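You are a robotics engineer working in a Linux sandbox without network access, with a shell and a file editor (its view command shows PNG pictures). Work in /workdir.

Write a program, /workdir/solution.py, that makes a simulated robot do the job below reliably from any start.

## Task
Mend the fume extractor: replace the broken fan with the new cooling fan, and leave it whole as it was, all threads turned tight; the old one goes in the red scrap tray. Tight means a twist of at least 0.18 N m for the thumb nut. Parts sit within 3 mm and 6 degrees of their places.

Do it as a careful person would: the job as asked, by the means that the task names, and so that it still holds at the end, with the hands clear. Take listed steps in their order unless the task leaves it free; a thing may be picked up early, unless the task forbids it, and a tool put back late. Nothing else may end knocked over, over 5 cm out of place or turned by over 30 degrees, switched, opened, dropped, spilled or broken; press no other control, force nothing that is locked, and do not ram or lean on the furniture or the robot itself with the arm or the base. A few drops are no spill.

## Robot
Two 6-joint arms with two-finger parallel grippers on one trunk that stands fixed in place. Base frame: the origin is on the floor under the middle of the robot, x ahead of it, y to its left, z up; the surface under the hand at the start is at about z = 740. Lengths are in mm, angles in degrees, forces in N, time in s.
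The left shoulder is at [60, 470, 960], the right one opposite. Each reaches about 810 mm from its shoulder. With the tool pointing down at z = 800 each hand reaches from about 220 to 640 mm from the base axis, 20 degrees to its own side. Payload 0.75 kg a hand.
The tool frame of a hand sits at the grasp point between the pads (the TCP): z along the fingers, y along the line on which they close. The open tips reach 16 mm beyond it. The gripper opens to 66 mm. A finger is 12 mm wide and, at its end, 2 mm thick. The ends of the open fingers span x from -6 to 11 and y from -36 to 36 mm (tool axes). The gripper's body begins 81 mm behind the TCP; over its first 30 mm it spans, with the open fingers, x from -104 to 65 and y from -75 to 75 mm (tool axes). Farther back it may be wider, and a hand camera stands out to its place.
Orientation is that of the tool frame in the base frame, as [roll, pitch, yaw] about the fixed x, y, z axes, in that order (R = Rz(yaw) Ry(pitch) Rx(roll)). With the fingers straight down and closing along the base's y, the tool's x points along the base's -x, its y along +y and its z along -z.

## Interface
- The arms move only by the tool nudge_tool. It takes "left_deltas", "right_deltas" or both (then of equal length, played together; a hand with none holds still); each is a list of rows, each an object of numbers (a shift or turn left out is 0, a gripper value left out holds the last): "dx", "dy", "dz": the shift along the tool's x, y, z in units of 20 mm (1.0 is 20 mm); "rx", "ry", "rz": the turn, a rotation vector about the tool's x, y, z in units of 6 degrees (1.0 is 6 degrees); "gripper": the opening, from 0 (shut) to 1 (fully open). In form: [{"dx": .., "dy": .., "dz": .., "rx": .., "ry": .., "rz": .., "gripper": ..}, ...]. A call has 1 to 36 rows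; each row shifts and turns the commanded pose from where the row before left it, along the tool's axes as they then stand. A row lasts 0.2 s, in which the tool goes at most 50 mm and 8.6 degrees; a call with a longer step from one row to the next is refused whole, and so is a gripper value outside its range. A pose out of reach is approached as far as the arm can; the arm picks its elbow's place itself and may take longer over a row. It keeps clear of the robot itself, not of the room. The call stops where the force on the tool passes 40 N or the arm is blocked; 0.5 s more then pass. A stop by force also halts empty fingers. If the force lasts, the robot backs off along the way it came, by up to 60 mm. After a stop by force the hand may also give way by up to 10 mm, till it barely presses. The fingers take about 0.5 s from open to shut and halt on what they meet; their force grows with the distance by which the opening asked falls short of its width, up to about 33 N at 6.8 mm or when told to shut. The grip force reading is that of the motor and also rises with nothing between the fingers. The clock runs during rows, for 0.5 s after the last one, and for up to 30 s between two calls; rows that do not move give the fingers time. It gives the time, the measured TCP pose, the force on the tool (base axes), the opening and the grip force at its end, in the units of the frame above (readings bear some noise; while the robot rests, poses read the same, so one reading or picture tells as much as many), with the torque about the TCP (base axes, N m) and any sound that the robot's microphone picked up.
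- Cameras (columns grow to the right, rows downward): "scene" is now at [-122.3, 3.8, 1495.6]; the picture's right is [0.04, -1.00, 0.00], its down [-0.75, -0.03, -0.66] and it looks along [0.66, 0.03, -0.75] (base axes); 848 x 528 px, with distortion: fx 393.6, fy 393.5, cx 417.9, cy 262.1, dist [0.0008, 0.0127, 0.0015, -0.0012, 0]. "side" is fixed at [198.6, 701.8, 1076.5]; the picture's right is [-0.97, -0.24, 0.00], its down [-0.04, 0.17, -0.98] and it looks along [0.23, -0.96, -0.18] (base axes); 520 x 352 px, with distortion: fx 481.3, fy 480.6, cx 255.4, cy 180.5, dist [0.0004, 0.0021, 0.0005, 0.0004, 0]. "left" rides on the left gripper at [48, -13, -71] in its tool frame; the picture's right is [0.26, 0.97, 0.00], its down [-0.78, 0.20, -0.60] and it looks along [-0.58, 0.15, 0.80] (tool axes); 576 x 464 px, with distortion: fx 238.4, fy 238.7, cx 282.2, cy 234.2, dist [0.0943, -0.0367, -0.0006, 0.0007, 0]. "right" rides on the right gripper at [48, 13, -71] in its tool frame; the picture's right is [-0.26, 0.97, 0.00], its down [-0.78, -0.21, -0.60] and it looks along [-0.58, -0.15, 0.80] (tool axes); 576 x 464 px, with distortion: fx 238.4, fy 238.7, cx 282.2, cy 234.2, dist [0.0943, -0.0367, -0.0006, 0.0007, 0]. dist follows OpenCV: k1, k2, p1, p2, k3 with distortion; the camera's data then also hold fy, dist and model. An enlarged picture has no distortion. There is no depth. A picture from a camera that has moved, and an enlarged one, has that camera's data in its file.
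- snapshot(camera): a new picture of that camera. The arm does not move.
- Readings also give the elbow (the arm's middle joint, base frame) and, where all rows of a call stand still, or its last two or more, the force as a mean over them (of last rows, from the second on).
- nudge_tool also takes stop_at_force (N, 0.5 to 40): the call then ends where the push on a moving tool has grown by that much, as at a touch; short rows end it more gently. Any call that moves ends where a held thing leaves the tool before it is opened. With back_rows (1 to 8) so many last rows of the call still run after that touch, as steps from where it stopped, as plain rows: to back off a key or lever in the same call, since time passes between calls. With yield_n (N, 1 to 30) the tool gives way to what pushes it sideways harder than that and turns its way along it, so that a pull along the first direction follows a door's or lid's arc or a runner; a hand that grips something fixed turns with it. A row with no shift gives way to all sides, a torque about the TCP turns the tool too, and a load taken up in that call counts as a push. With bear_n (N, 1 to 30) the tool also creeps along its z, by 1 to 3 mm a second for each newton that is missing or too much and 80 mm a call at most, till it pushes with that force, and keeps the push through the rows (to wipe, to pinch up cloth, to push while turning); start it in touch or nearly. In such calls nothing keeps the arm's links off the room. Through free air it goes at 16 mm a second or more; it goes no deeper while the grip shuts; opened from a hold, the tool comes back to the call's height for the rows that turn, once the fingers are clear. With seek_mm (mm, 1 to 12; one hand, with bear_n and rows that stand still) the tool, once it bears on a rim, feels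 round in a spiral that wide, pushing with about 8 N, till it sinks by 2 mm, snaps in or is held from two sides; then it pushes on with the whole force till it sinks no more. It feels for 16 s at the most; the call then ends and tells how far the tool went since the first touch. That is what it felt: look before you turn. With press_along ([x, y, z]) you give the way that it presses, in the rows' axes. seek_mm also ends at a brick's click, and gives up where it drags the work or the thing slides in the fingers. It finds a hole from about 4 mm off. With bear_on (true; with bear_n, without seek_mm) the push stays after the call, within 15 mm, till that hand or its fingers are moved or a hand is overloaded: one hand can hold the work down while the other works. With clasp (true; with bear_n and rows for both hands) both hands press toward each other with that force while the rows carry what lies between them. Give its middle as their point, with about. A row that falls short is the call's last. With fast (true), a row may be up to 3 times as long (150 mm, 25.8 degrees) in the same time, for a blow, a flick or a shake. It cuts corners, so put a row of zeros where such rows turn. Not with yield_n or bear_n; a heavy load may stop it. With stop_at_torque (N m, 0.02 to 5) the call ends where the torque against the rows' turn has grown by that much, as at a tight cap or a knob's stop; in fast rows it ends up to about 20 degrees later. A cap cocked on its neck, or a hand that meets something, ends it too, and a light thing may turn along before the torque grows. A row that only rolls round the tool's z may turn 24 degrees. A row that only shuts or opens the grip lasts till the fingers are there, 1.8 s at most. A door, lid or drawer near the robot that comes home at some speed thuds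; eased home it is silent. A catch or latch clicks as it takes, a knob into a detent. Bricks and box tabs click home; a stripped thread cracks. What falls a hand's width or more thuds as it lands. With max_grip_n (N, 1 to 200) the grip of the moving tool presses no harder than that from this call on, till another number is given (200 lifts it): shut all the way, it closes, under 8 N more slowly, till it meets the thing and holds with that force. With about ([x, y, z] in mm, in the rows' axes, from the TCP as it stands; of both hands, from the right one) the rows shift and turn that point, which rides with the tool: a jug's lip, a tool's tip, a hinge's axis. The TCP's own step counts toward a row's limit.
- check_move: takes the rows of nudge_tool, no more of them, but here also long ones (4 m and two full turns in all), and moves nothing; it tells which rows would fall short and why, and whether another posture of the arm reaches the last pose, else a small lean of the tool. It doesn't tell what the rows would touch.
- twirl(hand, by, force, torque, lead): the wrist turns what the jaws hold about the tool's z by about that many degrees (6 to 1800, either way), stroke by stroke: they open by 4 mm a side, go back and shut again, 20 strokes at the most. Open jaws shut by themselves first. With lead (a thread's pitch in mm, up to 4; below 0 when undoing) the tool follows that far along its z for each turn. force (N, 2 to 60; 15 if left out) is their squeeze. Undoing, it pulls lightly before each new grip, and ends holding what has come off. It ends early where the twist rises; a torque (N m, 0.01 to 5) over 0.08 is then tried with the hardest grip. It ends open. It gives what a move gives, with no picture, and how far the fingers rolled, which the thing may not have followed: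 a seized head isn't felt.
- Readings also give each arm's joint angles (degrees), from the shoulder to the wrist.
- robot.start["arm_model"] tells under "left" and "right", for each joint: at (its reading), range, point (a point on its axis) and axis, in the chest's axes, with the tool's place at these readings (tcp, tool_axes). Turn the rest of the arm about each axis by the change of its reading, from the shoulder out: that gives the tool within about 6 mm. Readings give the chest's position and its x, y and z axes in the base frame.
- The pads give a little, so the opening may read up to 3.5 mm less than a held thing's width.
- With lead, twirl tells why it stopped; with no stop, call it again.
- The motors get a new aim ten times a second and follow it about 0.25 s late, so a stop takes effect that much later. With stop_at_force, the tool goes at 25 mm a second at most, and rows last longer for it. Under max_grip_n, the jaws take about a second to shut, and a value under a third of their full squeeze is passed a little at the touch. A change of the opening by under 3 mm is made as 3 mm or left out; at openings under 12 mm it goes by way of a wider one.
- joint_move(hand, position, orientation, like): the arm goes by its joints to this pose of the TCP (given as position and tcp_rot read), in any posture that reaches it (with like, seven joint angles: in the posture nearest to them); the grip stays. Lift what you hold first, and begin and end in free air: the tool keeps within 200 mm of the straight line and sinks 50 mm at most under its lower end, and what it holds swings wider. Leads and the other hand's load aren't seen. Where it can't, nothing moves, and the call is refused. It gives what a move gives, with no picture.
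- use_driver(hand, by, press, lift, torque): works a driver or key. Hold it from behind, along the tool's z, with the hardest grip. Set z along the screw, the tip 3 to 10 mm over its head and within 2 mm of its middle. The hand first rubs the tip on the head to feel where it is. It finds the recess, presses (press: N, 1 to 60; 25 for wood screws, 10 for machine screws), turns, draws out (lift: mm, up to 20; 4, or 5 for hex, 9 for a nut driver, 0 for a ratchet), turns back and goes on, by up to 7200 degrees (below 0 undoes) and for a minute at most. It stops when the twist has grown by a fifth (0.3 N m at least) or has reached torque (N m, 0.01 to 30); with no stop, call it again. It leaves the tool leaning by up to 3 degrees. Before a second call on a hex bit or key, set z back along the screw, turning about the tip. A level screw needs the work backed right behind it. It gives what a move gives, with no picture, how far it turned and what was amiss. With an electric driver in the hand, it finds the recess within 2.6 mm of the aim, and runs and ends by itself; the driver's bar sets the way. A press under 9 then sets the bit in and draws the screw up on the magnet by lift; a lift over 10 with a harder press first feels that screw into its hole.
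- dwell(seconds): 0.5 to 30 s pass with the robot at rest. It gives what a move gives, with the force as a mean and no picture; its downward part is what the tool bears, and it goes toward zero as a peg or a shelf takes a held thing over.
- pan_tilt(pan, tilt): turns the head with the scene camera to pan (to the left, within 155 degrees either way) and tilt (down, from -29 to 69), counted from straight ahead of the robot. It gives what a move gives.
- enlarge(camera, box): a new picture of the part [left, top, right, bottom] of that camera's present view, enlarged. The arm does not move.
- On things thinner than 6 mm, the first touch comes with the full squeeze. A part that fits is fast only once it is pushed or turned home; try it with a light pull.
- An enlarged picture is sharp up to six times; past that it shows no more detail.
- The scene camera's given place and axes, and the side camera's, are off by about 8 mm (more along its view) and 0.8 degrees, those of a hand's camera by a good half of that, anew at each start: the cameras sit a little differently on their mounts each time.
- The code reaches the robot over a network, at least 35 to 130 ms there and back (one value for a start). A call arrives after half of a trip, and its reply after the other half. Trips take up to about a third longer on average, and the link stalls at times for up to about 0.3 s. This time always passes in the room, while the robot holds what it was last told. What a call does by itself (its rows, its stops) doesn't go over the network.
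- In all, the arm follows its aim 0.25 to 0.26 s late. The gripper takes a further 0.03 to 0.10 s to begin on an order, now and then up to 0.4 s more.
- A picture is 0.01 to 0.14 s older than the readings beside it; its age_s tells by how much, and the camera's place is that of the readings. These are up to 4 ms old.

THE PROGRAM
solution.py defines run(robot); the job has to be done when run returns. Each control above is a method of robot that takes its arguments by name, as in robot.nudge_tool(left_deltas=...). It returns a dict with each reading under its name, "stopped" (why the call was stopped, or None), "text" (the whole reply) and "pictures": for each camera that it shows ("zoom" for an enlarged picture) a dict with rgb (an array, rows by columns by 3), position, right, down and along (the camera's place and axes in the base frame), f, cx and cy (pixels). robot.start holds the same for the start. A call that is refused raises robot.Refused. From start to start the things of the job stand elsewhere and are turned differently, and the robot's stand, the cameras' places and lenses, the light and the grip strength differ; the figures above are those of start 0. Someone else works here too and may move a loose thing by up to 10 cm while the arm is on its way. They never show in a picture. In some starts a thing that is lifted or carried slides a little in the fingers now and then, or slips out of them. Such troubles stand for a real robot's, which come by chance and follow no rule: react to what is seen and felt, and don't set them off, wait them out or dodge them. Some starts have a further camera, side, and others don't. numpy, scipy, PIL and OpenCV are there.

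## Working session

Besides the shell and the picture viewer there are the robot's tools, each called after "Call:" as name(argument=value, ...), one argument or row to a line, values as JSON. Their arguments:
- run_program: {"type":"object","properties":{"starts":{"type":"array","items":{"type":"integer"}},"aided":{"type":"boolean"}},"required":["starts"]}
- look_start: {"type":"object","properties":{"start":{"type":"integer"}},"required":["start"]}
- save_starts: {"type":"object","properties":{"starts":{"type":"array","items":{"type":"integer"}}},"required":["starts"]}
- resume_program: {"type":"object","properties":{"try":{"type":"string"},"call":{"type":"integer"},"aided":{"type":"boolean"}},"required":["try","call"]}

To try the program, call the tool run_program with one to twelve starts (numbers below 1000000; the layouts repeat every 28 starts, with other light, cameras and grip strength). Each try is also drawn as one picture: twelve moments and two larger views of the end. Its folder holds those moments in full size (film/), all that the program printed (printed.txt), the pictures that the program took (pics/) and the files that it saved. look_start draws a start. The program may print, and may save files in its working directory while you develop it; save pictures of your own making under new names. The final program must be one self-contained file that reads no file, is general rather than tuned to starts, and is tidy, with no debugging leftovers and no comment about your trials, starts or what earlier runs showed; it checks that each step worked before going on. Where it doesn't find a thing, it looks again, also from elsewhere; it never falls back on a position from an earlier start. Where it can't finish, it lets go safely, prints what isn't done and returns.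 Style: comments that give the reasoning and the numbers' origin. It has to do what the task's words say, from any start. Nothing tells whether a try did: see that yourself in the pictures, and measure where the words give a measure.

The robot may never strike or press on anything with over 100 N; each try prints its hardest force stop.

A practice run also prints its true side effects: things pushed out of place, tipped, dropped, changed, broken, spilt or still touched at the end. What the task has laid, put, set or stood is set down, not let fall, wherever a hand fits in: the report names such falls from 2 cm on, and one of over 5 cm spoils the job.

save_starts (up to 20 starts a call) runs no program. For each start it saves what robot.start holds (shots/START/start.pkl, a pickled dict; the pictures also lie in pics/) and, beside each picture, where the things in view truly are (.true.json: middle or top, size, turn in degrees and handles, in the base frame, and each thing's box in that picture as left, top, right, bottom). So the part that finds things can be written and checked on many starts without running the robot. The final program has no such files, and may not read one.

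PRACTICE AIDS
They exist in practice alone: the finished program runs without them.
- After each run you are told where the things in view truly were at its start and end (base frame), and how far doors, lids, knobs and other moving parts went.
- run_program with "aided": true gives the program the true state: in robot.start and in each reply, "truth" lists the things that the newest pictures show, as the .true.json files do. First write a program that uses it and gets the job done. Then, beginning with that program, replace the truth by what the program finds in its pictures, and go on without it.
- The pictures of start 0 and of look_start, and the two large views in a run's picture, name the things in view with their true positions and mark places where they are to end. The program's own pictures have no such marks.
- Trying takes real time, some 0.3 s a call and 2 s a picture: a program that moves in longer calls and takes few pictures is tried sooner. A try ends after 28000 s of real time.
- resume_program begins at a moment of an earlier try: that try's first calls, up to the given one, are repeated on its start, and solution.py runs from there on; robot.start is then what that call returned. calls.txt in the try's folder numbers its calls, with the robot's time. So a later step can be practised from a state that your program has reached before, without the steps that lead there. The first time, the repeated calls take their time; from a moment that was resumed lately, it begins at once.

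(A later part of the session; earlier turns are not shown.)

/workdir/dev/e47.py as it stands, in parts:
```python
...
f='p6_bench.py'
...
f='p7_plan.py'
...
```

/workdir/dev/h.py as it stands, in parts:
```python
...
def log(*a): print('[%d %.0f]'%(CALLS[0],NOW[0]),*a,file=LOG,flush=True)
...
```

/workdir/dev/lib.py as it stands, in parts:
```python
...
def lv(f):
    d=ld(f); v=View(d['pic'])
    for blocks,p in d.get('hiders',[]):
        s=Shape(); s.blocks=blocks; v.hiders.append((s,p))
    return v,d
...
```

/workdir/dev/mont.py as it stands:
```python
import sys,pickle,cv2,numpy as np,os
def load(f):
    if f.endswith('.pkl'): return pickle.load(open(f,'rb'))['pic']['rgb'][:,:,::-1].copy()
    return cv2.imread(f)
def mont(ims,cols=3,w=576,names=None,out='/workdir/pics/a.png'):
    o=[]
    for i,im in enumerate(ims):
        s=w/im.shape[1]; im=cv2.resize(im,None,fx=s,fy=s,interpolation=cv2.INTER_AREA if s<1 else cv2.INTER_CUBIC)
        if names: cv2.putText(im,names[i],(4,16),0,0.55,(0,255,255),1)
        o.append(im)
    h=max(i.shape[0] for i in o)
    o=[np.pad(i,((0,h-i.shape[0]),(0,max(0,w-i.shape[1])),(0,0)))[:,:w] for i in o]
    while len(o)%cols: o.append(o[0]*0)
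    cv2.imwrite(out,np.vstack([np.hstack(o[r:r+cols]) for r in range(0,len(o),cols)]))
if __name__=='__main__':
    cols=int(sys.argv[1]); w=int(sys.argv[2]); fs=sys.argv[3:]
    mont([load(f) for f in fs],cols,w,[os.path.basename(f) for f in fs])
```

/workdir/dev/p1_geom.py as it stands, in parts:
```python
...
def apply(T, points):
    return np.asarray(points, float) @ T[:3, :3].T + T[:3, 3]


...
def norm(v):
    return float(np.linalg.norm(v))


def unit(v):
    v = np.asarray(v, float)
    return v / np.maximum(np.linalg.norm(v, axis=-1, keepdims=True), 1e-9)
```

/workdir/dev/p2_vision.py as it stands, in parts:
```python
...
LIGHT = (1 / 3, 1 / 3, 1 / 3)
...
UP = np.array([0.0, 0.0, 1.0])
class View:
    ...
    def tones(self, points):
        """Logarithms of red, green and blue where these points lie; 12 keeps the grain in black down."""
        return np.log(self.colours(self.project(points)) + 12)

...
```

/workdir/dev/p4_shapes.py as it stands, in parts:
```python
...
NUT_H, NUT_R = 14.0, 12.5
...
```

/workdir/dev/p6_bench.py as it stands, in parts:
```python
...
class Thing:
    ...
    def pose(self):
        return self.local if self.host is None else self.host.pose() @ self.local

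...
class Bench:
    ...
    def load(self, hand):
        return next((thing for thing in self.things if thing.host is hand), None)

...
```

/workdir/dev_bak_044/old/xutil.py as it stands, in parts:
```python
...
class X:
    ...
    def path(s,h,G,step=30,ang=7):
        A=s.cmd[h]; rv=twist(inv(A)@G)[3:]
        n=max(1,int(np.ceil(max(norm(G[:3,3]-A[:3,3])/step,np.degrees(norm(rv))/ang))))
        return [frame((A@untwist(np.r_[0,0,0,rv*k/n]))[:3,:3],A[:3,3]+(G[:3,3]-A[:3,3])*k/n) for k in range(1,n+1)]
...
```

View /workdir/pics/a.png

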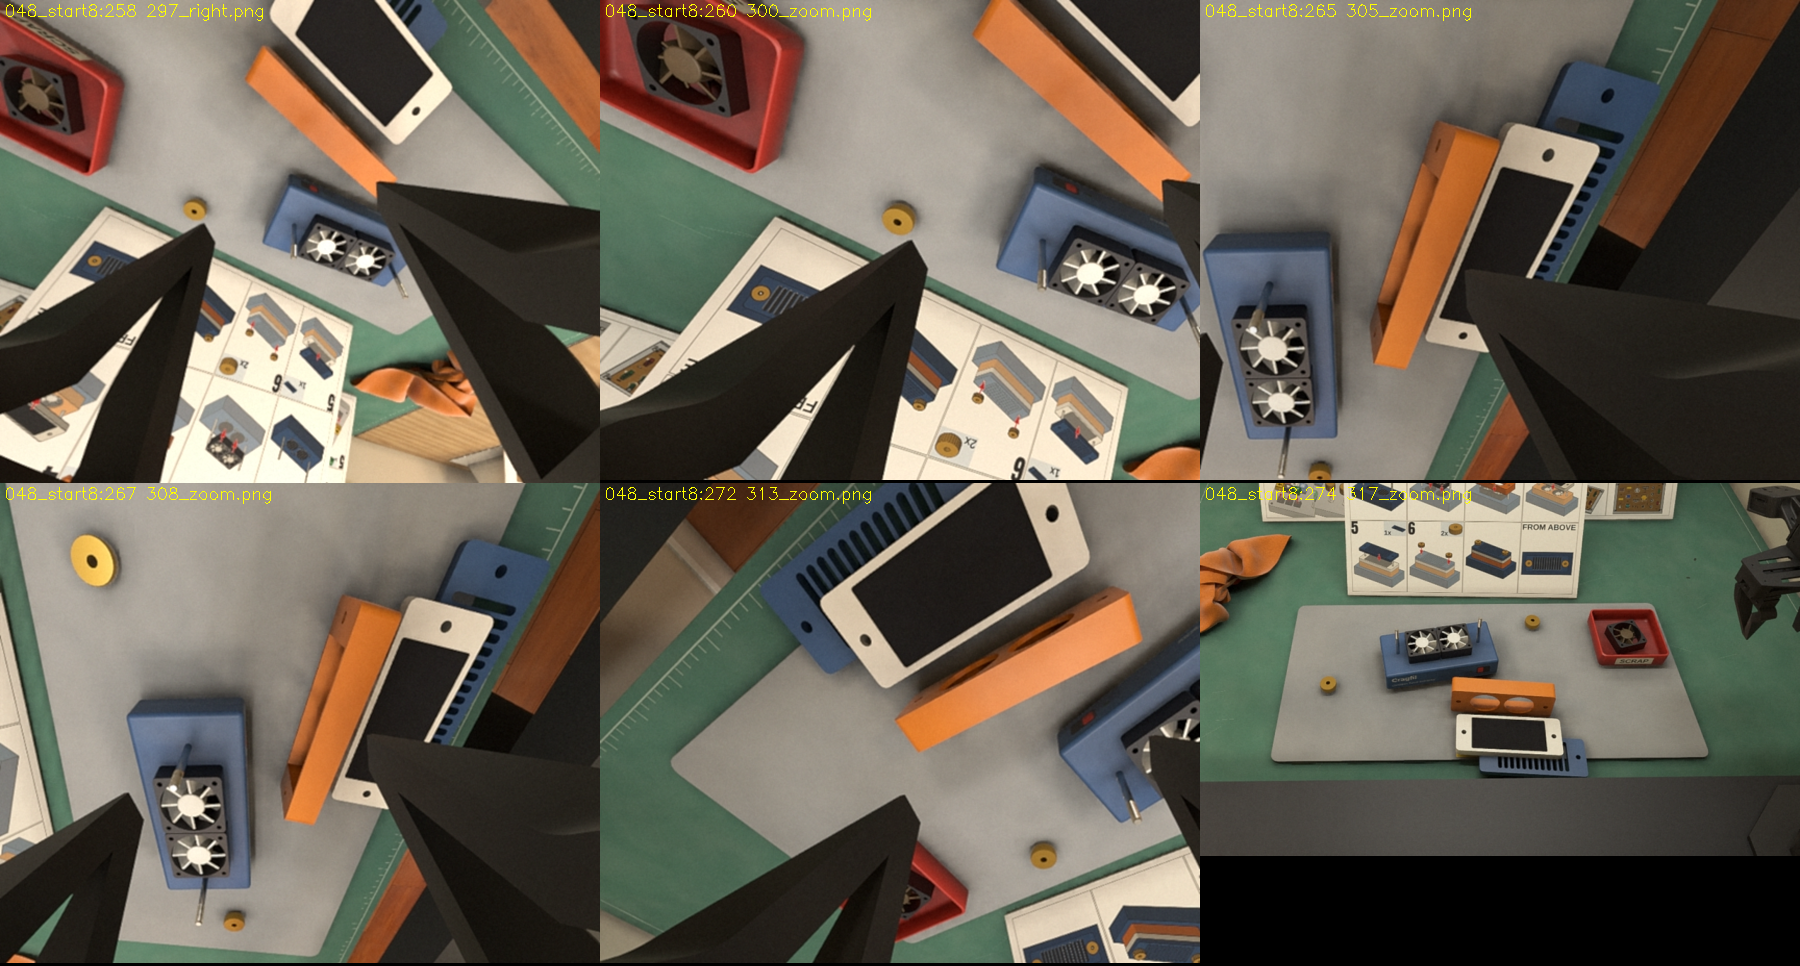

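```bash
cd /workdir/runs; f() { grep -v "fit \|err \|^ \|^Trace\|^$\|\]   [lr] " $1/log.txt | awk -F'[][ ]' -v a=$2 -v b=$3 '$2>=a && $2<=b || /Trouble/&&p {print} {p=($2>=a && $2<=b)}' | sed 's/array//g; s/  */ /g; s/base\[[^ ]* //; s/shroud\[[^ ]* //; s/filter\[[^ ]* //; s/grille\[[^ ]* //' | cut -c1-190; }; f 048_start11 72 200 | grep -v "lift \|release\|stand_back\|survey\|Traceback"
```

```text
[72 155] choose thumb nut ('right', 'lean 2', [([ 479.4, -147.4, 748. , 0.6])])
[72 155] set_down right
[72 155] SABOTAGE thumb nut travel
<run_path>.Trouble: sabotage
[77 168] retrieve thumb nut
[79 170] T nut[392,-136,755]/31/180
[81 170] RECO thumb nut [ 405.3 -138.2 757.8] [ 404.1 -134.2 744.2 89.1 9.6] [(59, 0.84, 9, 737), (59, 0.84, 9, 736), (57, 0.83, 8, 736)]
[81 170] choose thumb nut ('right', 'lean 23', [([ 403.4, -135.1, 737.2, 50.7]), ([ 439.4, -147.9, 748. , 60.6])])
[81 170] grasp right thumb nut
[94 193] load [ 7.3 -0.6 17.6] tilt 24
[94 193] T nut[392,-136,823]/31/180
[94 193] set_down right
[102 211] T nut[429,-148,755]/41/180
[104 211] RECO thumb nut [ 437.4 -149.9 757.8] [ 441.8 -147. 743.2 -27.9 9.1] [(59, 0.86, 9, 736), (58, 0.83, 9, 737), (57, 0.81, 9, 737)]
[104 211] choose thumb nut ('right', 'lean -8', [([ 440.8, -147.6, 736.3, 29.5]), ([ 459.4, -147.6, 748. , 90.6])])
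[104 211] grasp right thumb nut
<run_path>.Trouble: the fingers did not get down beside the thumb nut
[113 232] retrieve thumb nut
[117 234] RECO thumb nut [ 437.4 -149.9 757.8] [ 440.6 -147.7 751. -60.3 178.9] [(58, 0.85, 178, 758), (56, 0.8, 10, 739), (55, 0.81, 178, 757)]
[117 234] choose thumb nut None
[117 234] choose thumb nut ('right', 'lean -8', [([ 440.5, -147.8, 758. , -135.3]), ([ 479.4, -147.4, 762. , 120.6])])
[117 234] grasp right thumb nut
[128 270] load [ 0.7 -0.1 6.5] tilt 6
[128 270] T nut[430,-146,824]/42/180
[128 270] set_down right
[131 277] load [ 1.1 -0. 5.8] tilt 8
[131 277] T nut[466,-148,781]/-63/179
[136 283] T nut[467,-147,755]/-62/180
[136 283] choose thumb nut ('right', 'lean -36', [([ 480.1, -147. , 759.7, 120.4]), ([ 445.3, -151.2, 762.6, -29.4])])
[136 283] grasp right thumb nut
[139 291] T nut[489,-123,755]/-59/179
<run_path>.Trouble: the thumb nut is not where it was
[142 298] retrieve thumb nut
[144 301] T nut[505,-104,755]/-72/180
[146 301] RECO thumb nut [ 517. -109. 757.8] [ 518.4 -106.1 752.6 -179.9 179.5] [(64, 0.91, 179, 759), (58, 0.78, 12, 738), (53, 0.76, 12, 739)]
[146 301] choose thumb nut ('right', 'lean 36', [([ 518.3, -106. , 759.6, 105.1]), ([ 519. , -113.8, 762.6, -89.4])])
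[146 301] grasp right thumb nut
[155 319] load [ 4.2 -0.3 6.3] tilt 35
[155 319] T nut[506,-104,822]/-72/180
[155 319] set_down right
[163 339] T nut[504,-109,760]/-175/90
[165 339] RECO thumb nut [ 512.9 -101.1 757.8] False [(45, 0.87, 95, 763), (38, 0.84, 89, 755), (30, 0.45, 109, 746)]
[166 339] RECO thumb nut [ 521.1 -117. 757.8] False [(46, 0.85, 95, 763), (38, 0.86, 89, 755), (31, 0.46, 111, 760)]
[167 339] RECO thumb nut [ 521. -105.1 762.8] False [(45, 0.83, 95, 763), (38, 0.51, 83, 751), (30, 0.47, 108, 745)]
[171 348] RECO thumb nut [ 516.9 -105. 757.8] [ 515.8 -110.6 761.3 -97.9 90.1] [(61, 0.95, 90, 761), (56, 0.76, 53, 757), (32, 0.43, 68, 763)]
[171 348] choose thumb nut ('right', 'lean -90', [([ 516.3, -117.5, 761.4, -97.9]), ([ 519.2, -132.4, 756.7, 90.6])])
[171 348] grasp right thumb nut
[181 370] load [-3.9 -0.2 9.8] tilt 90
[181 370] T nut[503,-109,828]/-175/90
[181 370] set_down right
[189 386] T nut[509,-134,755]/-112/0
[191 386] RECO thumb nut [ 517.3 -133. 757.8] [ 518.8 -130. 751.6 30.5 170.2] [(60, 0.88, 3, 739), (58, 0.88, 4, 738), (56, 0.85, 5, 738)]
[191 386] choose thumb nut None
[191 386] choose thumb nut ('right', 'lean -8', [([ 517.7, -130.5, 758.5, -152.5]), ([ 519.2, -127. , 762. , 90.6])])
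[191 386] grasp right thumb nut
<run_path>.Trouble: the right hand can't reach [ 516. -133. 787.]
[197 426] retrieve thumb nut
```

```bash
cd /workdir/dev; cat sv.py; R=../runs/048_start11; python3 sv.py c $R/r0081.pkl $R/r0104.pkl $R/r0117.pkl $R/r0191.pkl $R/r0171.pkl $R/r0165.pkl; cat p2_*.py
```

```text
import sys; sys.path.insert(0,'/workdir/dev')
from lib import *
def shp(d): s=Shape(); s.__dict__.update(d); return s
if __name__=='__main__':
    ims=[];names=[]
    for f in sys.argv[2:]:
        v,d=lv(f); ims.append(draw(v,[(shp(d['full']),d['pose'])],zoom=2,crop=sys.argv[1]=='c')); names.append(f.split('/')[-1])
    mont(ims,min(3,len(ims)),min(1000,1900//min(3,len(ims))),names)


# ----------------------------------------------------------------------------------------------
# Pictures and the fitting of shapes to their edges
# ----------------------------------------------------------------------------------------------

# Each edge of a shape says how its inner side differs from its outer one, as weights on the
# logarithms of red, green and blue. Such differences don't depend on brightness or colour cast.
DARK = (-1 / 3, -1 / 3, -1 / 3)
LIGHT = (1 / 3, 1 / 3, 1 / 3)
DULL = (0.0, 0.0, -1.0)  # black against grey as well as against blue
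BLUE = (-1.0, 0.0, 1.0)
WARM = (1.0, 0.0, -1.0)
YELLOW = (0.4, 0.6, -1.0)
RED = (1.0, -1.0, 0.0)
UP = np.array([0.0, 0.0, 1.0])


class View:
    """One picture with its lens and the best guess of its camera's pose."""

    def __init__(self, picture):
        self.rgb = np.asarray(picture["rgb"])
        self.f = np.array([picture["f"], picture.get("fy", picture["f"])], float)
        self.c = np.array([picture["cx"], picture["cy"]], float)
        self.dist = np.array(picture["dist"] if picture.get("dist") is not None else [0] * 5, float)
        axes = np.stack([picture["right"], picture["down"], picture["along"]], 1)
        self.pose = frame(Rotation.from_matrix(axes).as_matrix(), picture["position"])
        self.smooth = cv2.GaussianBlur(self.rgb.astype(np.float32), (0, 0), 0.8)
        self.size = np.array(self.rgb.shape[1::-1], float)
        self.hiders = []  # (shape, pose in the camera's frame) of what may stand in the way

    def lens(self, points):
        """Pixels of points that are given in the camera's frame."""
        z = np.maximum(points[..., 2], 1.0)
        x, y = np.clip(points[..., 0] / z, -2, 2), np.clip(points[..., 1] / z, -2, 2)
        k1, k2, p1, p2, k3 = self.dist
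        r2 = np.minimum(x * x + y * y, 2.6)  # the polynomial folds back outside the picture
        s = 1 + r2 * (k1 + r2 * (k2 + r2 * k3))
        u = x * s + 2 * p1 * x * y + p2 * (r2 + 2 * x * x)
        v = y * s + p1 * (r2 + 2 * y * y) + 2 * p2 * x * y
        return np.stack([u, v], -1) * self.f + self.c

    def project(self, points):
        return self.lens(apply(inv(self.pose), points))

    def box(self, points, margin):
        pixels = self.project(np.reshape(points, (-1, 3)))
        return np.r_[np.maximum(pixels.min(0) - margin, 0), np.minimum(pixels.max(0) + margin, self.size)]

    def rays(self, pixels):
        """Directions in the camera's frame."""
        K = np.array([[self.f[0], 0, self.c[0]], [0, self.f[1], self.c[1]], [0, 0, 1]])
        xy = cv2.undistortPoints(np.asarray(pixels, float).reshape(-1, 1, 2), K, self.dist)[:, 0]
        return np.c_[xy, np.ones(len(xy))]

    def on_level(self, pixels, z):
        rays = self.rays(pixels) @ self.pose[:3, :3].T
        return self.pose[:3, 3] + rays * ((z - self.pose[2, 3]) / np.minimum(rays[:, 2], -1e-3))[:, None]

    def inside(self, pixels, margin=0.0):
        return np.all((pixels >= margin) & (pixels <= self.size - 1 - margin), axis=-1)

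    def hidden(self, points):
        """Which of these points (in the camera's frame) lie behind something that is known."""
        hidden = np.zeros(len(points), bool)
        for other, place in self.hiders:
            hidden |= other.hides(inv(place)[:3, 3], apply(inv(place), points), 0.0)
        return hidden

    def shows(self, points):
        points = apply(inv(self.pose), points)
        return (points[:, 2] > 15) & self.inside(self.lens(points), 1) & ~self.hidden(points)

    def tones(self, points):
        """Logarithms of red, green and blue where these points lie; 12 keeps the grain in black down."""
        return np.log(self.colours(self.project(points)) + 12)

    def colours(self, pixels):
        pixels = np.asarray(pixels, np.float32)
        grid = pixels.reshape(-1, pixels.shape[-2], 2)
        out = cv2.remap(self.smooth, grid, None, cv2.INTER_LINEAR, borderMode=cv2.BORDER_REPLICATE)
        return out.reshape(pixels.shape[:-1] + (3,))


def outline(half_x, half_y, radius, step, centre=(0, 0)):
    """Points and outward normals round a rectangle with rounded corners (or round a circle)."""
    points, normals = [], []
    for k, (sx, sy) in enumerate(((1, 1), (-1, 1), (-1, -1), (1, -1))):
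        corner = np.array([sx * (half_x - radius), sy * (half_y - radius)])
        count = max(2, int(round(radius * np.pi / 2 / step)))
        for a in (k + (np.arange(count) + 0.5) / count) * np.pi / 2:
            normals.append([np.cos(a), np.sin(a)])
            points.append(corner + radius * np.array(normals[-1]))
        side = np.array([np.cos((k + 1) * np.pi / 2), np.sin((k + 1) * np.pi / 2)])
        length = 2 * ((half_y if k % 2 else half_x) - radius)
        count = int(round(length / step))
        for s in (np.arange(count) + 0.5) / max(count, 1) * length:
            normals.append(side)
            points.append(corner + radius * side + s * np.array([-side[1], side[0]]))
    return np.array(points) + centre, np.array(normals)


def along_line(start, end, step):
    count = max(1, int(round(norm(np.subtract(end, start)) / step)))
    return np.add(start, np.outer((np.arange(count) + 0.5) / count, np.subtract(end, start)))


class Shape:
    """The edges by which a thing is known in a picture, and the convex blocks that it fills."""

    def __init__(self):
        # A row: point, direction, a step to the inner side, the normal of the face on that side,
        # the contrast, and how many mm the true edge may lie off the drawn one.
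        self.edges = np.zeros((0, 16))
        # The same for round bars, with their radius as a 17th number: their two side lines
        # depend on where they are seen from.
        self.rods = np.zeros((0, 17))
        self.blocks = []  # each a set of planes: outward normal and distance
        self.tops = np.zeros((0, 3))  # points on its upper faces, which a hand must keep clear of

    def add(self, points, along, inward, face, contrast, slack):
        columns = [np.broadcast_to(c, (len(points), 3)) for c in (points, along, inward, face, contrast)]
        self.edges = np.vstack([self.edges, np.hstack(columns + [np.full((len(points), 1), slack)])])

    def ring(self, half_x, half_y, radius, z, contrast, side="top", centre=(0, 0), step=4.0, slack=0.1):
        """A level outline. Its inner side is the flat "top", or the wall "above" or "below" it.

        Only where they stand against the background, a top's outline is a "rim" and a wall's lower end a "foot"."""
        xy, out = outline(half_x, half_y, radius, step, centre)
        out = np.c_[out, np.zeros(len(out))]
        inward, face = {"top": (-out, UP), "rim": (-out, -out), "above": (UP, out), "below": (-UP, out),
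                        "foot": (UP, UP + 0.17 * out)}[side]
        self.add(np.c_[xy, np.full(len(xy), z)], np.cross(UP, out), inward, face, contrast, slack)

    def circle(self, radius, z, contrast, side="top", centre=(0, 0), step=3.0, slack=0.1):
        self.ring(radius, radius, radius, z, contrast, side, centre, step, slack)

    def line(self, start, end, inward, face, contrast, step=3.0, slack=0.1):
        self.add(along_line(start, end, step), unit(np.subtract(end, start)), unit(inward), unit(face), contrast, slack)

    def rod(self, start, end, radius, contrast, step=3.0, slack=0.1):
        points = along_line(start, end, step)
        rest = np.r_[unit(np.subtract(end, start)), np.zeros(6), contrast, slack, radius]
        self.rods = np.vstack([self.rods, np.c_[points, np.tile(rest, (len(points), 1))]])

    def block(self, half_x, half_y, radius, z0, z1, centre=(0, 0)):
        a = np.arange(16) * np.pi / 8
        out = np.c_[np.cos(a), np.sin(a)]
        reach = np.abs(out) @ [half_x - radius, half_y - radius] + radius + out @ np.array(centre, float)
        self.blocks.append(np.vstack([np.c_[out, np.zeros(16), reach], [0, 0, 1, z1], [0, 0, -1, -z0]]))
        for inset in np.arange(0, min(half_x, half_y), 14.0):
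            xy = outline(half_x - inset, half_y - inset, max(radius - inset, 0), 12.0, centre)[0]
            self.tops = np.vstack([self.tops, np.c_[xy, np.full(len(xy), z1)]])

    def hull(self, points):
        self.blocks.append(np.unique(ConvexHull(points).equations.round(6), axis=0) * [1, 1, 1, -1])

    def grown(self, by):
        """Its blocks alone, larger by so many mm all round."""
        shape = Shape()
        shape.blocks = [planes + [0, 0, 0, by] for planes in self.blocks]
        return shape

    def clearance(self, poses, points):
        """For each of its poses, about how far its blocks stay from the points."""
        if len(points) == 0:
            return np.full(len(poses), np.inf)
        local = (points - poses[:, None, :3, 3]) @ poses[:, :3, :3]
        return np.min([(local @ planes[:, :3].T - planes[:, 3]).max(2).min(1) for planes in self.blocks], 0)

    def joined(self, other, pose=np.eye(4)):
        """This shape with another one that stands at `pose` in it."""
        both, edges, rods = Shape(), other.edges.copy(), other.rods.copy()
        for rows in (edges, rods):
            rows[:, :12] = (rows[:, :12].reshape(-1, 3) @ pose[:3, :3].T).reshape(-1, 12)
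            rows[:, :3] += pose[:3, 3]
        both.edges, both.rods = np.vstack([self.edges, edges]), np.vstack([self.rods, rods])
        both.blocks = self.blocks + [(planes * [1, 1, 1, -1]) @ inv(pose) * [1, 1, 1, -1] for planes in other.blocks]
        both.tops = np.vstack([self.tops, apply(pose, other.tops)])
        return both

    def edges_from(self, eye):
        rows = [self.edges]
        to_eye, along, radius = eye - self.rods[:, :3], self.rods[:, 3:6], self.rods[:, 16:]
        across = to_eye - along * np.sum(to_eye * along, 1, keepdims=True)
        near = np.minimum(radius / np.maximum(np.linalg.norm(across, axis=1, keepdims=True), 1e-6), 0.9)
        for sign in (-1, 1):
            out = near * unit(across) + sign * np.sqrt(1 - near ** 2) * np.cross(along, unit(across))
            rows.append(np.c_[self.rods[:, :3] + radius * out, along, -out, unit(across), self.rods[:, 12:16]])
        rows = np.vstack(rows)
        # a face that is seen at under 7 degrees is too narrow to give a clean edge
        return rows[np.sum(unit(eye - rows[:, :3]) * rows[:, 9:12], 1) > 0.12]

    def hides(self, eye, points, grown):
        """Which points can't be seen from the eye, with the blocks grown by so many mm."""
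        hidden = np.zeros(len(points), bool)
        for planes in self.blocks:
            room = planes[:, 3] + grown - points @ planes[:, :3].T
            rate = (eye - points) @ planes[:, :3].T
            t = room / np.where(np.abs(rate) < 1e-9, 1e-9, rate)
            enter = np.max(np.where(rate < -1e-9, t, 0), 1)
            leave = np.min(np.where(rate < -1e-9, 1, t), 1)
            hidden |= enter < np.minimum(leave, 1)
        return hidden


def visible_edges(view, shape, seen, margin=3.0):
    """The shape's edges that the view shows when the shape stands at `seen` in the camera's frame.

    Gives their points in the camera's frame, their pixels, their normals in the picture (pointing
    to the inner side), contrasts and slacks."""
    eye = inv(seen)[:3, 3]
    rows = shape.edges_from(eye)
    rows = rows[~shape.hides(eye, rows[:, :3], -0.35)]
    points = apply(seen, rows[:, :3])
    pixels = view.lens(points)
    keep = (points[:, 2] > 15) & view.inside(pixels, margin) & ~view.hidden(points)
    rows, points, pixels = rows[keep], points[keep], pixels[keep]
    along = unit(view.lens(points + 0.1 * rows[:, 3:6] @ seen[:3, :3].T) - pixels)
    inward = view.lens(points + 0.1 * rows[:, 6:9] @ seen[:3, :3].T) - pixels
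    normals = np.c_[-along[:, 1], along[:, 0]]
    normals *= np.where(np.sum(normals * inward, 1) < 0, -1, 1)[:, None]
    return points, pixels, normals, rows[:, 12:15], rows[:, 15]


def edge_candidates(view, pixels, normals, contrasts, reach):
    """Up to three edges of the right kind within `reach` pixels along each normal.

    Gives their offsets in pixels and their strengths (0 where there is none)."""
    span = int(np.ceil(reach)) + 4
    steps = np.arange(-span, span + 1.0)
    along = np.c_[-normals[:, 1], normals[:, 0]]
    line = pixels[:, None] + steps[:, None] * normals[:, None]
    colour = sum(view.colours(line + k * along[:, None]) for k in (-1.2, 0, 1.2)) / 3
    tone = np.einsum("nsc,nc->ns", np.log(colour + 12), contrasts)
    rise = np.zeros_like(tone)
    rise[:, 2:-2] = tone[:, 4:] - tone[:, :-4]
    # The place comes from the plain colour gradient, since the logarithm would pull it to the dark side.
    slope = np.zeros_like(tone)
    slope[:, 1:-1] = np.linalg.norm(colour[:, 2:] - colour[:, :-2], axis=2)
    peak = np.zeros(tone.shape, bool)
    peak[:, 1:-1] = (slope[:, 1:-1] >= slope[:, :-2]) & (slope[:, 1:-1] > slope[:, 2:])
    strength = np.where(peak & (rise > 0.09) & (np.abs(steps) <= span - 4) & view.inside(line, 1), rise, 0)
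    best = np.clip(np.argsort(-strength, 1)[:, :3], 1, 2 * span - 1)
    before, at, after = (np.take_along_axis(slope, best + k, 1) for k in (-1, 0, 1))
    fraction = np.clip(0.5 * (before - after) / np.minimum(before - 2 * at + after, -1e-6), -0.5, 0.5)
    strength = np.take_along_axis(strength, best, 1)
    return steps[best] + fraction, np.where(strength > 0.3 * strength[:, :1], strength, 0)


class Fit:
    """What a fit found: the pose, the share of visible edges that matched, and its firmness."""

    def __init__(self, pose, share=0.0, count=0, information=np.zeros((6, 6))):
        self.pose, self.share, self.count, self.information = pose, share, count, information


def fit_shape(view, shape, guess, spread, reaches, prior=None):
    """Move the shape from `guess` (base frame) till its edges lie on those in the view.

    spread: how far (three mm, three degrees, in the shape's axes) the pose may lie from `prior`.
    reaches: how many mm around each edge is searched, round by round."""
    pose, prior = guess, guess if prior is None else prior
    stiffness = np.diag(1 / np.maximum(np.r_[spread[:3], np.radians(spread[3:])], 1e-4) ** 2)
    for reach in reaches:
        seen = inv(view.pose) @ pose
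        points, pixels, normals, contrasts, slack = visible_edges(view, shape, seen)
        if len(points) < 12:
            return Fit(pose)
        scale = view.f[0] / np.median(points[:, 2])
        window, noise = max(reach * scale, 2.5), np.hypot(0.35, slack * scale)
        offsets, strengths = edge_candidates(view, pixels, normals, contrasts, window)
        local = apply(inv(seen), points)
        moves = [np.broadcast_to(e, local.shape) for e in np.eye(3)] + [np.cross(e, local) / 50 for e in np.eye(3)]
        slopes = [np.sum((view.lens(points + 0.05 * m @ seen[:3, :3].T) - pixels) * normals, 1) / 0.05 for m in moves]
        slopes = np.stack(slopes, 1) * [1, 1, 1, 50, 50, 50]
        step, away = np.zeros(6), twist(inv(prior) @ pose)
        for width in (1.0, 0.7, 0.5, 0.35, 0.25):
            # Each sample pulls toward its nearest candidate, the less the farther off that is.
            limit = np.maximum(window * width * 1.3, 3.5 * noise)
            misses = np.where(strengths > 0, offsets - (slopes @ step)[:, None], 1e6)
            miss = np.take_along_axis(misses, np.argmin(np.abs(misses), 1)[:, None], 1)[:, 0]
            weights = np.maximum(1 - (miss / limit) ** 2, 0) ** 2 / np.maximum(noise, limit / 5) ** 2
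            weights *= 0.25  # neighbouring samples share their errors
            information = slopes.T @ (weights[:, None] * slopes)
            step += np.linalg.solve(information + stiffness, slopes.T @ (weights * miss) - stiffness @ (away + step))
        pose = pose @ untwist(step)
    matched = np.abs(miss) < 3 * noise
    return Fit(pose, float(matched.mean()), int(matched.sum()), information)


def slide_shape(view, shape, guess, reach):
    """Slide the shape's picture by up to `reach` mm to where most edges fit; gives pose and score."""
    seen = inv(view.pose) @ guess
    points, pixels, normals, contrasts, _ = visible_edges(view, shape, seen)
    if len(points) < 8:
        return guess, 0.0
    pick = np.linspace(0, len(points) - 1, min(len(points), 160)).astype(int)
    pixels, normals, contrasts = pixels[pick], normals[pick], contrasts[pick]
    middle = points.mean(0)
    scale = view.f[0] / middle[2]
    gap = max(2.0, reach * scale / 14)
    steps = np.arange(-14, 15) * min(gap, reach * scale / 14)
    slides = np.stack(np.meshgrid(steps, steps), -1).reshape(-1, 2)
    at = pixels[:, None] + slides
    rise = np.log((view.colours(at + gap * normals[:, None]) + 12) / (view.colours(at - gap * normals[:, None]) + 12))
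    scores = np.clip(np.einsum("nsc,nc->ns", rise, contrasts), -0.3, 0.5).mean(0) / 0.5
    best = np.argmax(scores)
    before, after = unit(view.rays(view.lens(middle) + np.array([[0, 0], slides[best]])))
    return view.pose @ untwist(np.r_[0, 0, 0, np.cross(before, after)]) @ seen, float(scores[best])


def sight(view, plain, full, guess, reach, spread, tries=12):
    """Fit a shape that may be up to `reach` mm from the guess: right there, else roughly first.

    Parallel edges can trap a fit, so a poor one is tried again from starts scattered within the spread."""
    fine, scatter = (3, 2, 1.5, 0.8, 0.6), np.random.default_rng(0)
    fits = [fit_shape(view, full, guess, spread, fine)]
    for k in range(tries):
        if max(fit.share for fit in fits) < (0.88 if k < 6 else 0.75):
            start = guess @ untwist((k > 1) * scatter.normal(0, 0.6, 6) * np.r_[spread[:3], np.radians(spread[3:])])
            start = slide_shape(view, plain, start, reach)[0] if k else start
            rough = fit_shape(view, plain, start, spread, (6, 4, 3, 2) if reach > 6 else (3, 2))
            fits.append(fit_shape(view, full, rough.pose, spread, fine, start if k < 2 else rough.pose))
    return max(fits, key=lambda fit: fit.share - 0.004 * norm(fit.pose[:3, 3] - guess[:3, 3]) - 0.008 * angle_of(inv(guess) @ fit.pose))
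```

View /workdir/pics/a.png

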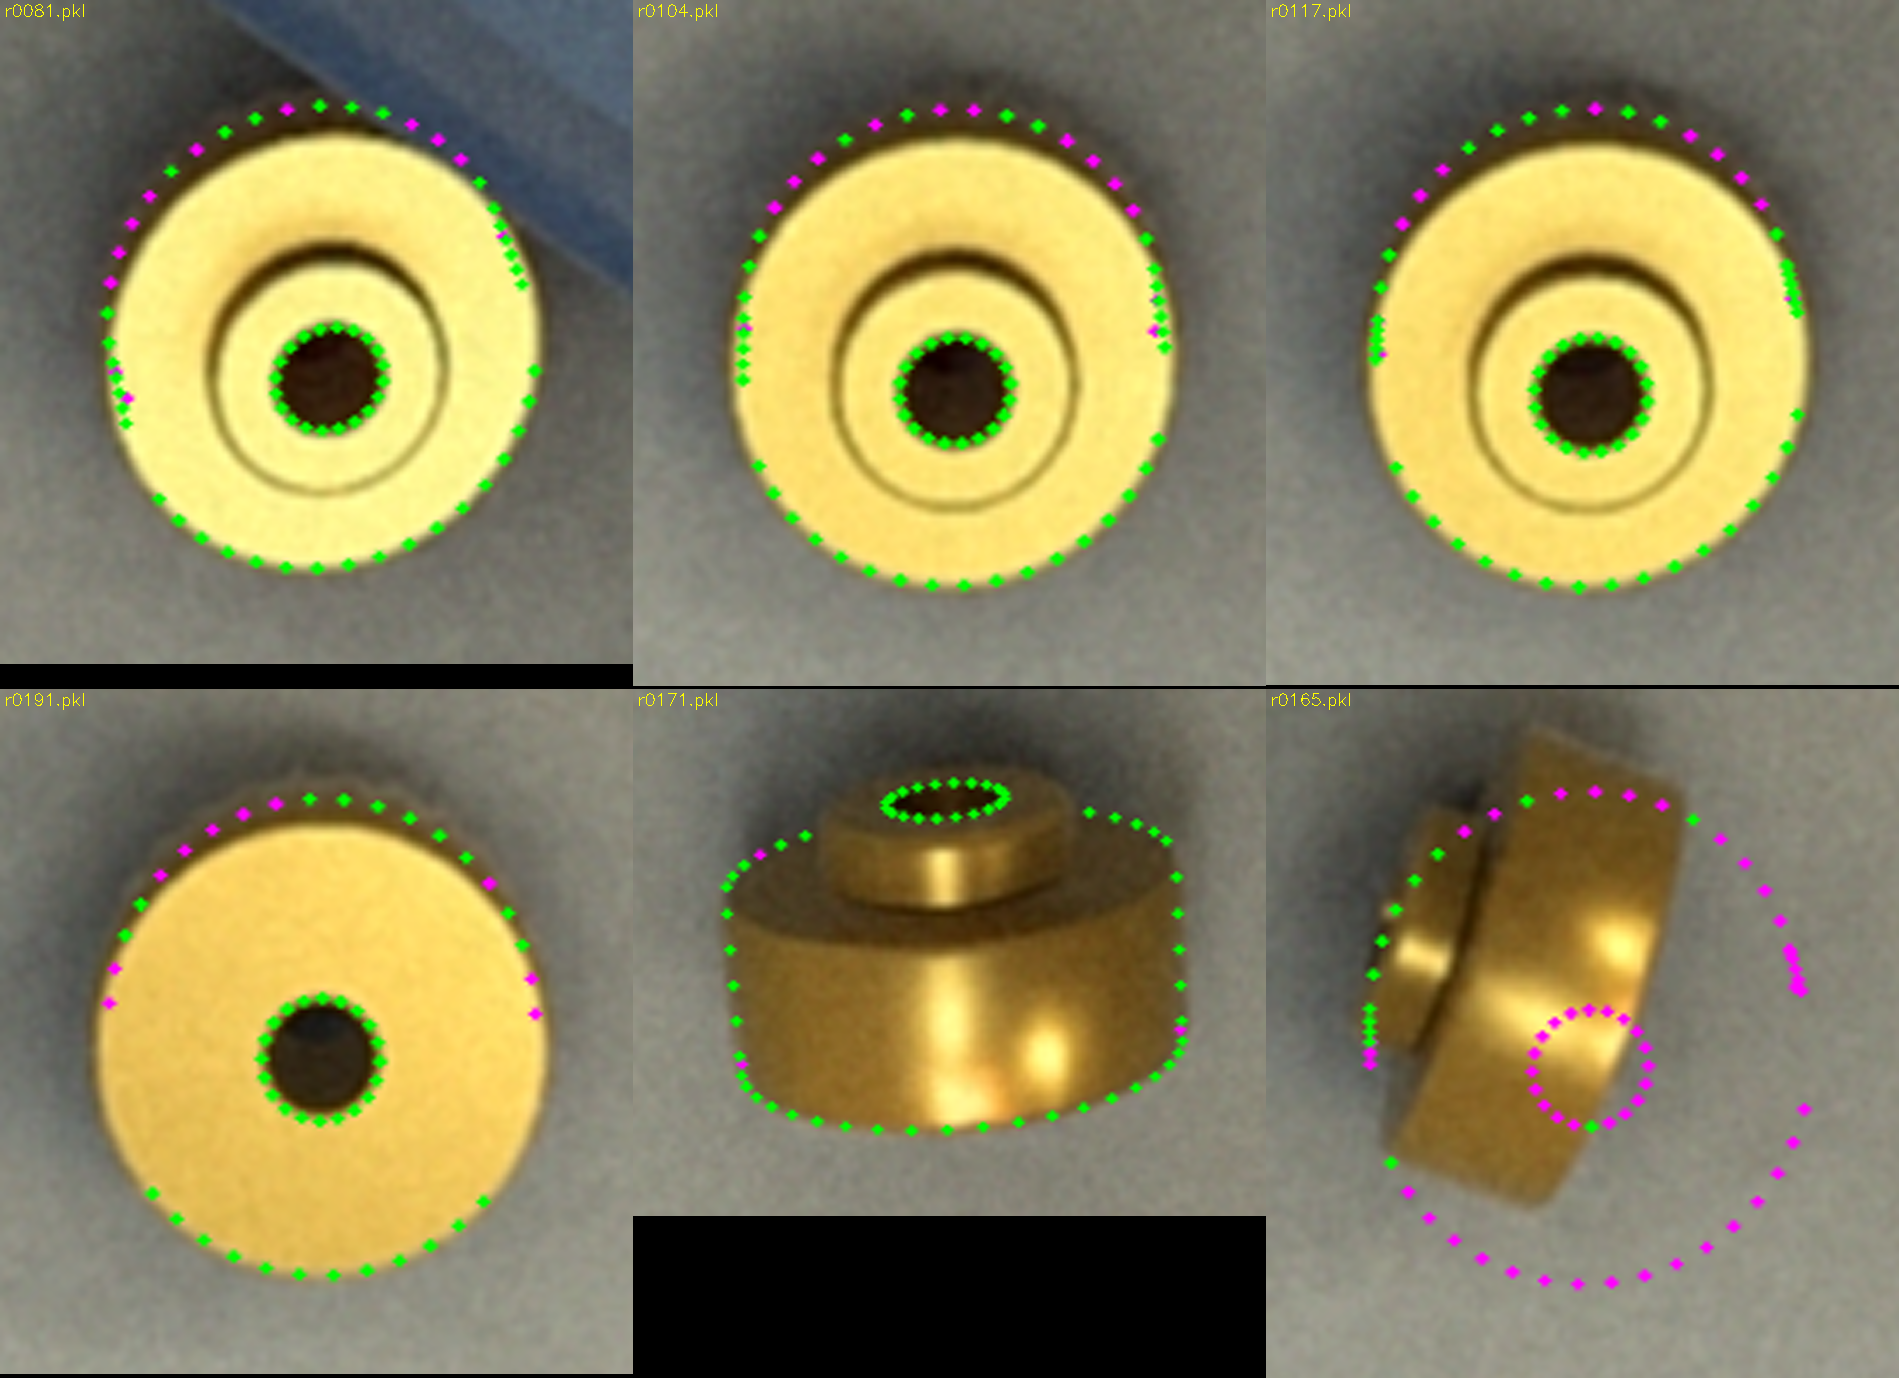

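```bash
cd /workdir/runs; cat > ../dev/f.sh <<'EOF'
#!/bin/bash
# f.sh run from to [keep-regex of T things]
grep -v "fit \|err \|^ \|^Trace\|^$\|\]   [lr] " /workdir/runs/$1/log.txt | awk -F'[][ ]' -v a=$2 -v b=$3 '/^\[/{p=($2>=a && $2<=b)} p' | grep -v "lift \|release\|stand_back\|survey\|Traceback\|retrieve\|set_down\|grasp\|^During" | python3 -c "
import sys,re
keep='${4:-nut}'
for l in sys.stdin:
    l=re.sub(' +',' ',l.rstrip().replace('array','').replace('<run_path>.',''))
    if ' T ' in l:
        h,t=l.split(' T '); t=[w for w in t.split() if re.match(keep,w)]
        if not t: continue
        l=h+' T '+' '.join(t)
    l=re.sub(r'(\d)\.\d*',r'\1',l) if 'choose' in l else l
    if 'RECO' in l: l=re.sub(r'\[\(.*?\)(.*)',lambda m:m.group(0).split(')')[0]+')',l)
    print(l[:170])
"
EOF
chmod +x ../dev/f.sh; ../dev/f.sh 048_start7 160 305 | grep -v "load" | tail -42
```

```text
Trouble: sabotage
[166 371] T nut[298,166,755]/152/0
[168 371] RECO thumb nut [239.3 184.2 757.8] False [(36, 0.64, 91, 833)
[169 371] RECO thumb nut [243.6 252.5 757.8] False [(38, 0.58, 97, 797)
[170 371] RECO thumb nut [302.5 159.5 736. ] [306.4 156.5 755.6 149.9 163.3] [(43, 1.0, 163, 762)
[170 371] choose thumb nut ('left', 'lean 40', [([304, 157, 762, 141]), ([305, 163, 762, 63])])
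[180 394] T nut[299,164,823]/150/2
[188 412] T nut[303,161,760]/154/90
[190 412] RECO thumb nut [309.2 152. 757.8] False [(46, 0.9, 78, 756)
[191 412] RECO thumb nut [257.5 145.1 757.8] False [(29, 0.53, 89, 758)
[192 412] RECO thumb nut [304.1 156.7 760.5] False [(43, 0.84, 78, 756)
[196 422] RECO thumb nut [309.2 152. 757.8] [309.8 152.6 761.9 43.3 89.8] [(67, 0.91, 89, 761)
[196 422] choose thumb nut ('left', 'lean -82', [([306, 146, 761, 43]), ([ 308, 157, 756, -176])])
[207 441] T nut[305,160,826]/154/90
[215 458] T nut[304,166,755]/-154/0
[217 458] RECO thumb nut [261.9 137.4 757.8] False [(33, 0.57, 88, 865)
[218 458] RECO thumb nut [241.9 136.3 757.8] False [(37, 0.65, 88, 887)
[219 458] RECO thumb nut [302.9 157.6 759.8] [312.6 156.3 757.9 149.7 163.4] [(39, 0.91, 163, 764)
[219 458] choose thumb nut ('left', 'lean 40', [([311 , 157, 764, 142]), ([305, 163, 762, 63])])
[229 482] T nut[304,164,822]/-156/3
[237 498] T nut[290,162,755]/103/0
[239 498] RECO thumb nut [289. 154.9 757.8] [297.9 153.6 760.6 150. 170.4] [(44, 0.65, 7, 749)
[239 498] choose thumb nut ('left', 'lean 40', [([297, 154, 767, 138]), ([305, 163, 762, 63])])
[249 516] T nut[291,161,823]/103/2
[257 533] T nut[303,162,760]/-29/90
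[259 533] RECO thumb nut [309.2 152. 757.8] False [(47, 0.81, 92, 760)
[260 533] RECO thumb nut [242.2 132.3 757.8] False [(36, 0.65, 102, 852)
[261 533] RECO thumb nut [304.9 156.6 763.7] False [(47, 0.81, 92, 760)
[265 544] RECO thumb nut [309.2 152. 757.8] [310.4 153.7 761.1 60.3 89.6] [(67, 0.91, 89, 761)
[265 544] choose thumb nut ('left', 'lean -82', [([307 , 147, 761, 60]), ([ 308, 157, 756, -176])])
[274 561] T nut[303,161,827]/-28/90
[282 578] T nut[302,166,755]/161/0
[284 578] RECO thumb nut [245.7 140.5 757.8] False [(36, 0.63, 88, 847)
[285 578] RECO thumb nut [240.2 168.2 757.8] False [(34, 0.61, 91, 834)
[286 578] RECO thumb nut [302.5 157.1 758.9] [310.4 156.9 761.5 178.5 162.9] [(37, 0.84, 162, 768)
[286 578] choose thumb nut ('left', 'lean 40', [([308, 158, 768, 139]), ([305, 163, 762, 63])])
[297 602] T nut[303,166,822]/160/2
Trouble: the left hand was stopped: stopped in row 5 (left hand): the force on the tool passed its limit at 44 N (the readings are from after the stop); the commanded pos
[304 626] choose thumb nut None
Trouble: there is no room for the thumb nut
[305 628] choose thumb nut None
Trouble: there is no room for the thumb nut
```

```bash
cd /workdir/dev; cat off.py; cat lib.py | head -30; cat > t28.py <<'EOF'
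# collects nut recognitions with their truth
import re,glob,pickle,os
import numpy as np
out=[]
for run in sorted(glob.glob('/workdir/runs/04[5-9]_start*')+glob.glob('/workdir/runs/05*_start*')):
    if not os.path.exists(run+'/log.txt'): continue
    nuts=[]
    for l in open(run+'/log.txt'):
        if '    T ' in l:
            new=[(np.array(eval(m[0])),float(m[1])) for m in re.findall(r'nut(\[[^\]]*\])/[-\d.]+/([\d.]+)',l)]
            nuts=new+nuts
        m=re.match(r'\[(\d+) .*RECO thumb nut \[([^\]]*)\] (False|\[[^\]]*\])',l)
        if m:
            pt=np.array(m[2].split(),float); got=None if m[3]=='False' else np.array(m[3][1:-1].split(),float)
            ref=pt if got is None else got[:3]
            near=[n for n in nuts[:4] if np.linalg.norm(n[0][:2]-ref[:2])<30]
            f=run+'/r%04d.pkl'%int(m[1])
            if os.path.exists(f): out.append((f,near[0] if near else None,got))
pickle.dump(out,open('nutset.pk','wb'))
print(len(out),sum(o[1] is not None for o in out),sum(o[2] is not None for o in out))
bad=[o for o in out if o[2] is not None and o[1] is not None and abs(o[2][4]-o[1][1])>30]
print(len(bad),[ (o[0][14:],o[1][1],o[2][4]) for o in bad][:8])
print('found but no truth',[(o[0][14:],o[2].round().tolist()) for o in out if o[2] is not None and o[1] is None])
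EOF
python3 t28.py
```

```text
# offline: load a checkpoint without a robot
import glob,os
os.chdir('/tmp')
exec(''.join(open(f).read() for f in sorted(glob.glob('/workdir/dev/p[0-9]_*.py')))+open('/workdir/dev/h.py').read())
class NoRobot: start=None
def ck(path):
    job,k=load_job(NoRobot,path); d=pickle.load(open('/workdir/runs/'+path,'rb')); job.bench.link.state=d['start']; return job
import glob,pickle,sys,json
from scipy.spatial import ConvexHull
for f in sorted(glob.glob('/workdir/dev/p[0-9]_*.py')): exec(compile(open(f).read(),f,'exec'))
np.set_printoptions(precision=2, suppress=True, linewidth=200)
sys.path.insert(0,'/workdir/dev')
from mont import mont
def ld(f): return pickle.load(open(glob.glob(f)[0],'rb'))
def draw(view, items, zoom=1, crop=True):
    im=cv2.resize(view.rgb[:,:,::-1],None,fx=zoom,fy=zoom,interpolation=cv2.INTER_CUBIC).copy()
    allp=[]
    for shape,pose in items:
        pts,pix,nrm,con,sl=visible_edges(view,shape,inv(view.pose)@pose)
        if len(pts)==0: continue
        off,st=edge_candidates(view,pix,nrm,con,3)
        ok=np.any((st>0)&(np.abs(off)<3*np.hypot(.35,sl*view.f[0]/np.median(pts[:,2]))[:,None]),1)
        for p,o in zip(pix,ok):
            q=((p+.5)*zoom-.5)
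            cv2.circle(im,tuple(np.round(q*16).astype(int)),20,(0,255,0) if o else (255,0,255),-1,cv2.LINE_AA,4)
        allp.append(pix*zoom)
    if crop and allp:
        p=np.vstack(allp); a=np.maximum(p.min(0)-30,0).astype(int); b=(p.max(0)+30).astype(int)
        im=im[a[1]:b[1],a[0]:b[0]]
    return im
def rectify(view, pose, z, hx, hy, s=6):
    x,y=np.meshgrid(np.arange(-hx*s,hx*s+1)/s,-np.arange(-hy*s,hy*s+1)/s)
    P=apply(pose,np.stack([x,y,np.full(x.shape,z)],-1))
    im=cv2.remap(view.rgb,view.project(P).astype(np.float32),None,cv2.INTER_CUBIC)[:,:,::-1].copy()
    for k in range(-(hx//10)*10,hx+1,10):
        cv2.line(im,((k+hx)*s,0),((k+hx)*s,8),(0,255,255),1); cv2.putText(im,str(k),((k+hx)*s-8,20),0,.35,(0,255,255),1)
    for k in range(-(hy//10)*10,hy+1,10):
197 123 90
28 [('047_start2/r0137.pkl', 155.0, np.float64(32.9)), ('047_start2/r0158.pkl', 180.0, np.float64(12.9)), ('047_start2/r0180.pkl', 180.0, np.float64(12.4)), ('048_start1/r0476.pkl', 0.0, np.float64(169.9)), ('048_start1/r0542.pkl', 0.0, np.float64(161.7)), ('048_start1/r0609.pkl', 0.0, np.float64(161.7)), ('048_start1/r0651.pkl', 0.0, np.float64(169.7)), ('048_start1/r0682.pkl', 0.0, np.float64(167.9))]
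found but no truth []
```

```bash
cd /workdir/dev; cat > t29.py <<'EOF'
from lib import *
S=pickle.load(open('nutset.pk','rb'))
rows=[]
for f,t,got in S:
    if got is None: continue
    v,d=lv(f); pose=d['pose']
    slant=unit(v.pose[:3,3]-apply(pose,7*UP))@pose[:3,2]
    z=NUT_H if slant>0 else 0
    a=np.radians(np.arange(0,360,15))[:,None]; r=np.arange(4.8,10.1,0.25)
    P=apply(pose,np.stack([r*np.cos(a),r*np.sin(a),np.full((len(a),len(r)),z)],-1))
    tone=v.tones(P)@LIGHT
    dip=np.minimum(np.maximum.accumulate(tone,1),np.maximum.accumulate(tone[:,::-1],1)[:,::-1])-tone
    dip=dip.max(1)
    up=unit(v.pose[:3,3]-apply(pose,7*UP))[2]
    rows.append((t[1],got[4],slant,np.median(dip),np.quantile(dip,0.75),v.f[0]/norm(v.pose[:3,3]-pose[:3,3]),f[14:]))
for tt in (0,180):
    R=[r for r in rows if abs(r[0]-tt)<30]
    print(tt,len(R)); 
    R.sort(key=lambda r:r[3] if tt else -r[3])
    for r in R[:6]: print('  ',np.round(r[:6],2),r[6])
    print('  min |slant|',sorted(abs(r[2]).round(2) for r in R)[:8])
R=[r for r in rows if 30<=r[0]<=150]
print(len(R),np.array([r[:4] for r in R]).round(2))
EOF
python3 t29.py
```

```text
0 65
   [0.   4.4  0.94 0.02 0.02 2.43] 047_start11/r0093.pkl
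   [0.   1.1  0.8  0.01 0.02 3.98] 047_start10/r0083.pkl
   [25.   26.5   1.    0.01  0.02  3.57] 048_start10/r0085.pkl
   [0.   3.2  0.95 0.01 0.02 2.56] 048_start1/r0945.pkl
   [  0.   170.2   -0.99   0.01   0.01   2.45] 048_start11/r0191.pkl
   [0.   3.8  0.97 0.01 0.01 2.21] 048_start11/r0537.pkl
  min |slant| [np.float64(0.8), np.float64(0.81), np.float64(0.82), np.float64(0.87), np.float64(0.9), np.float64(0.9), np.float64(0.9), np.float64(0.91)]
180 8
   [155.    32.9    0.91   0.15   0.17   2.28] 047_start2/r0137.pkl
   [180.   179.5   -0.89   0.19   0.58   2.42] 048_start11/r0146.pkl
   [180.    12.4    0.81   0.21   0.63   2.41] 047_start2/r0180.pkl
   [180.    12.9    0.81   0.22   0.58   2.41] 047_start2/r0158.pkl
   [180.   179.5   -0.92   0.23   0.68   2.56] 047_start2/r0200.pkl
   [180.     9.1    0.9    0.28   0.69   2.19] 048_start11/r0104.pkl
  min |slant| [np.float64(0.81), np.float64(0.81), np.float64(0.89), np.float64(0.89), np.float64(0.9), np.float64(0.91), np.float64(0.92), np.float64(0.96)]
17 [[90.   90.4  -0.34  0.04]
 [90.   90.1   0.42  0.03]
 [90.   89.9  -0.39  0.01]
 [90.   89.4  -0.54  0.14]
 [90.   90.4  -0.23  0.01]
 [90.   90.2  -0.19  0.02]
 [90.   90.5  -0.23  0.01]
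 [90.   90.2  -0.24  0.01]
 [90.   89.4   0.32  0.01]
 [90.   88.8   0.21  0.  ]
 [90.   90.1  -0.3   0.04]
 [90.   89.6   0.26  0.01]
 [90.   90.2   0.26  0.02]
 [90.   89.9   0.27  0.01]
 [90.   90.1  -0.37  0.03]
 [90.   89.8   0.34  0.01]
 [90.   89.6   0.35  0.01]]
```

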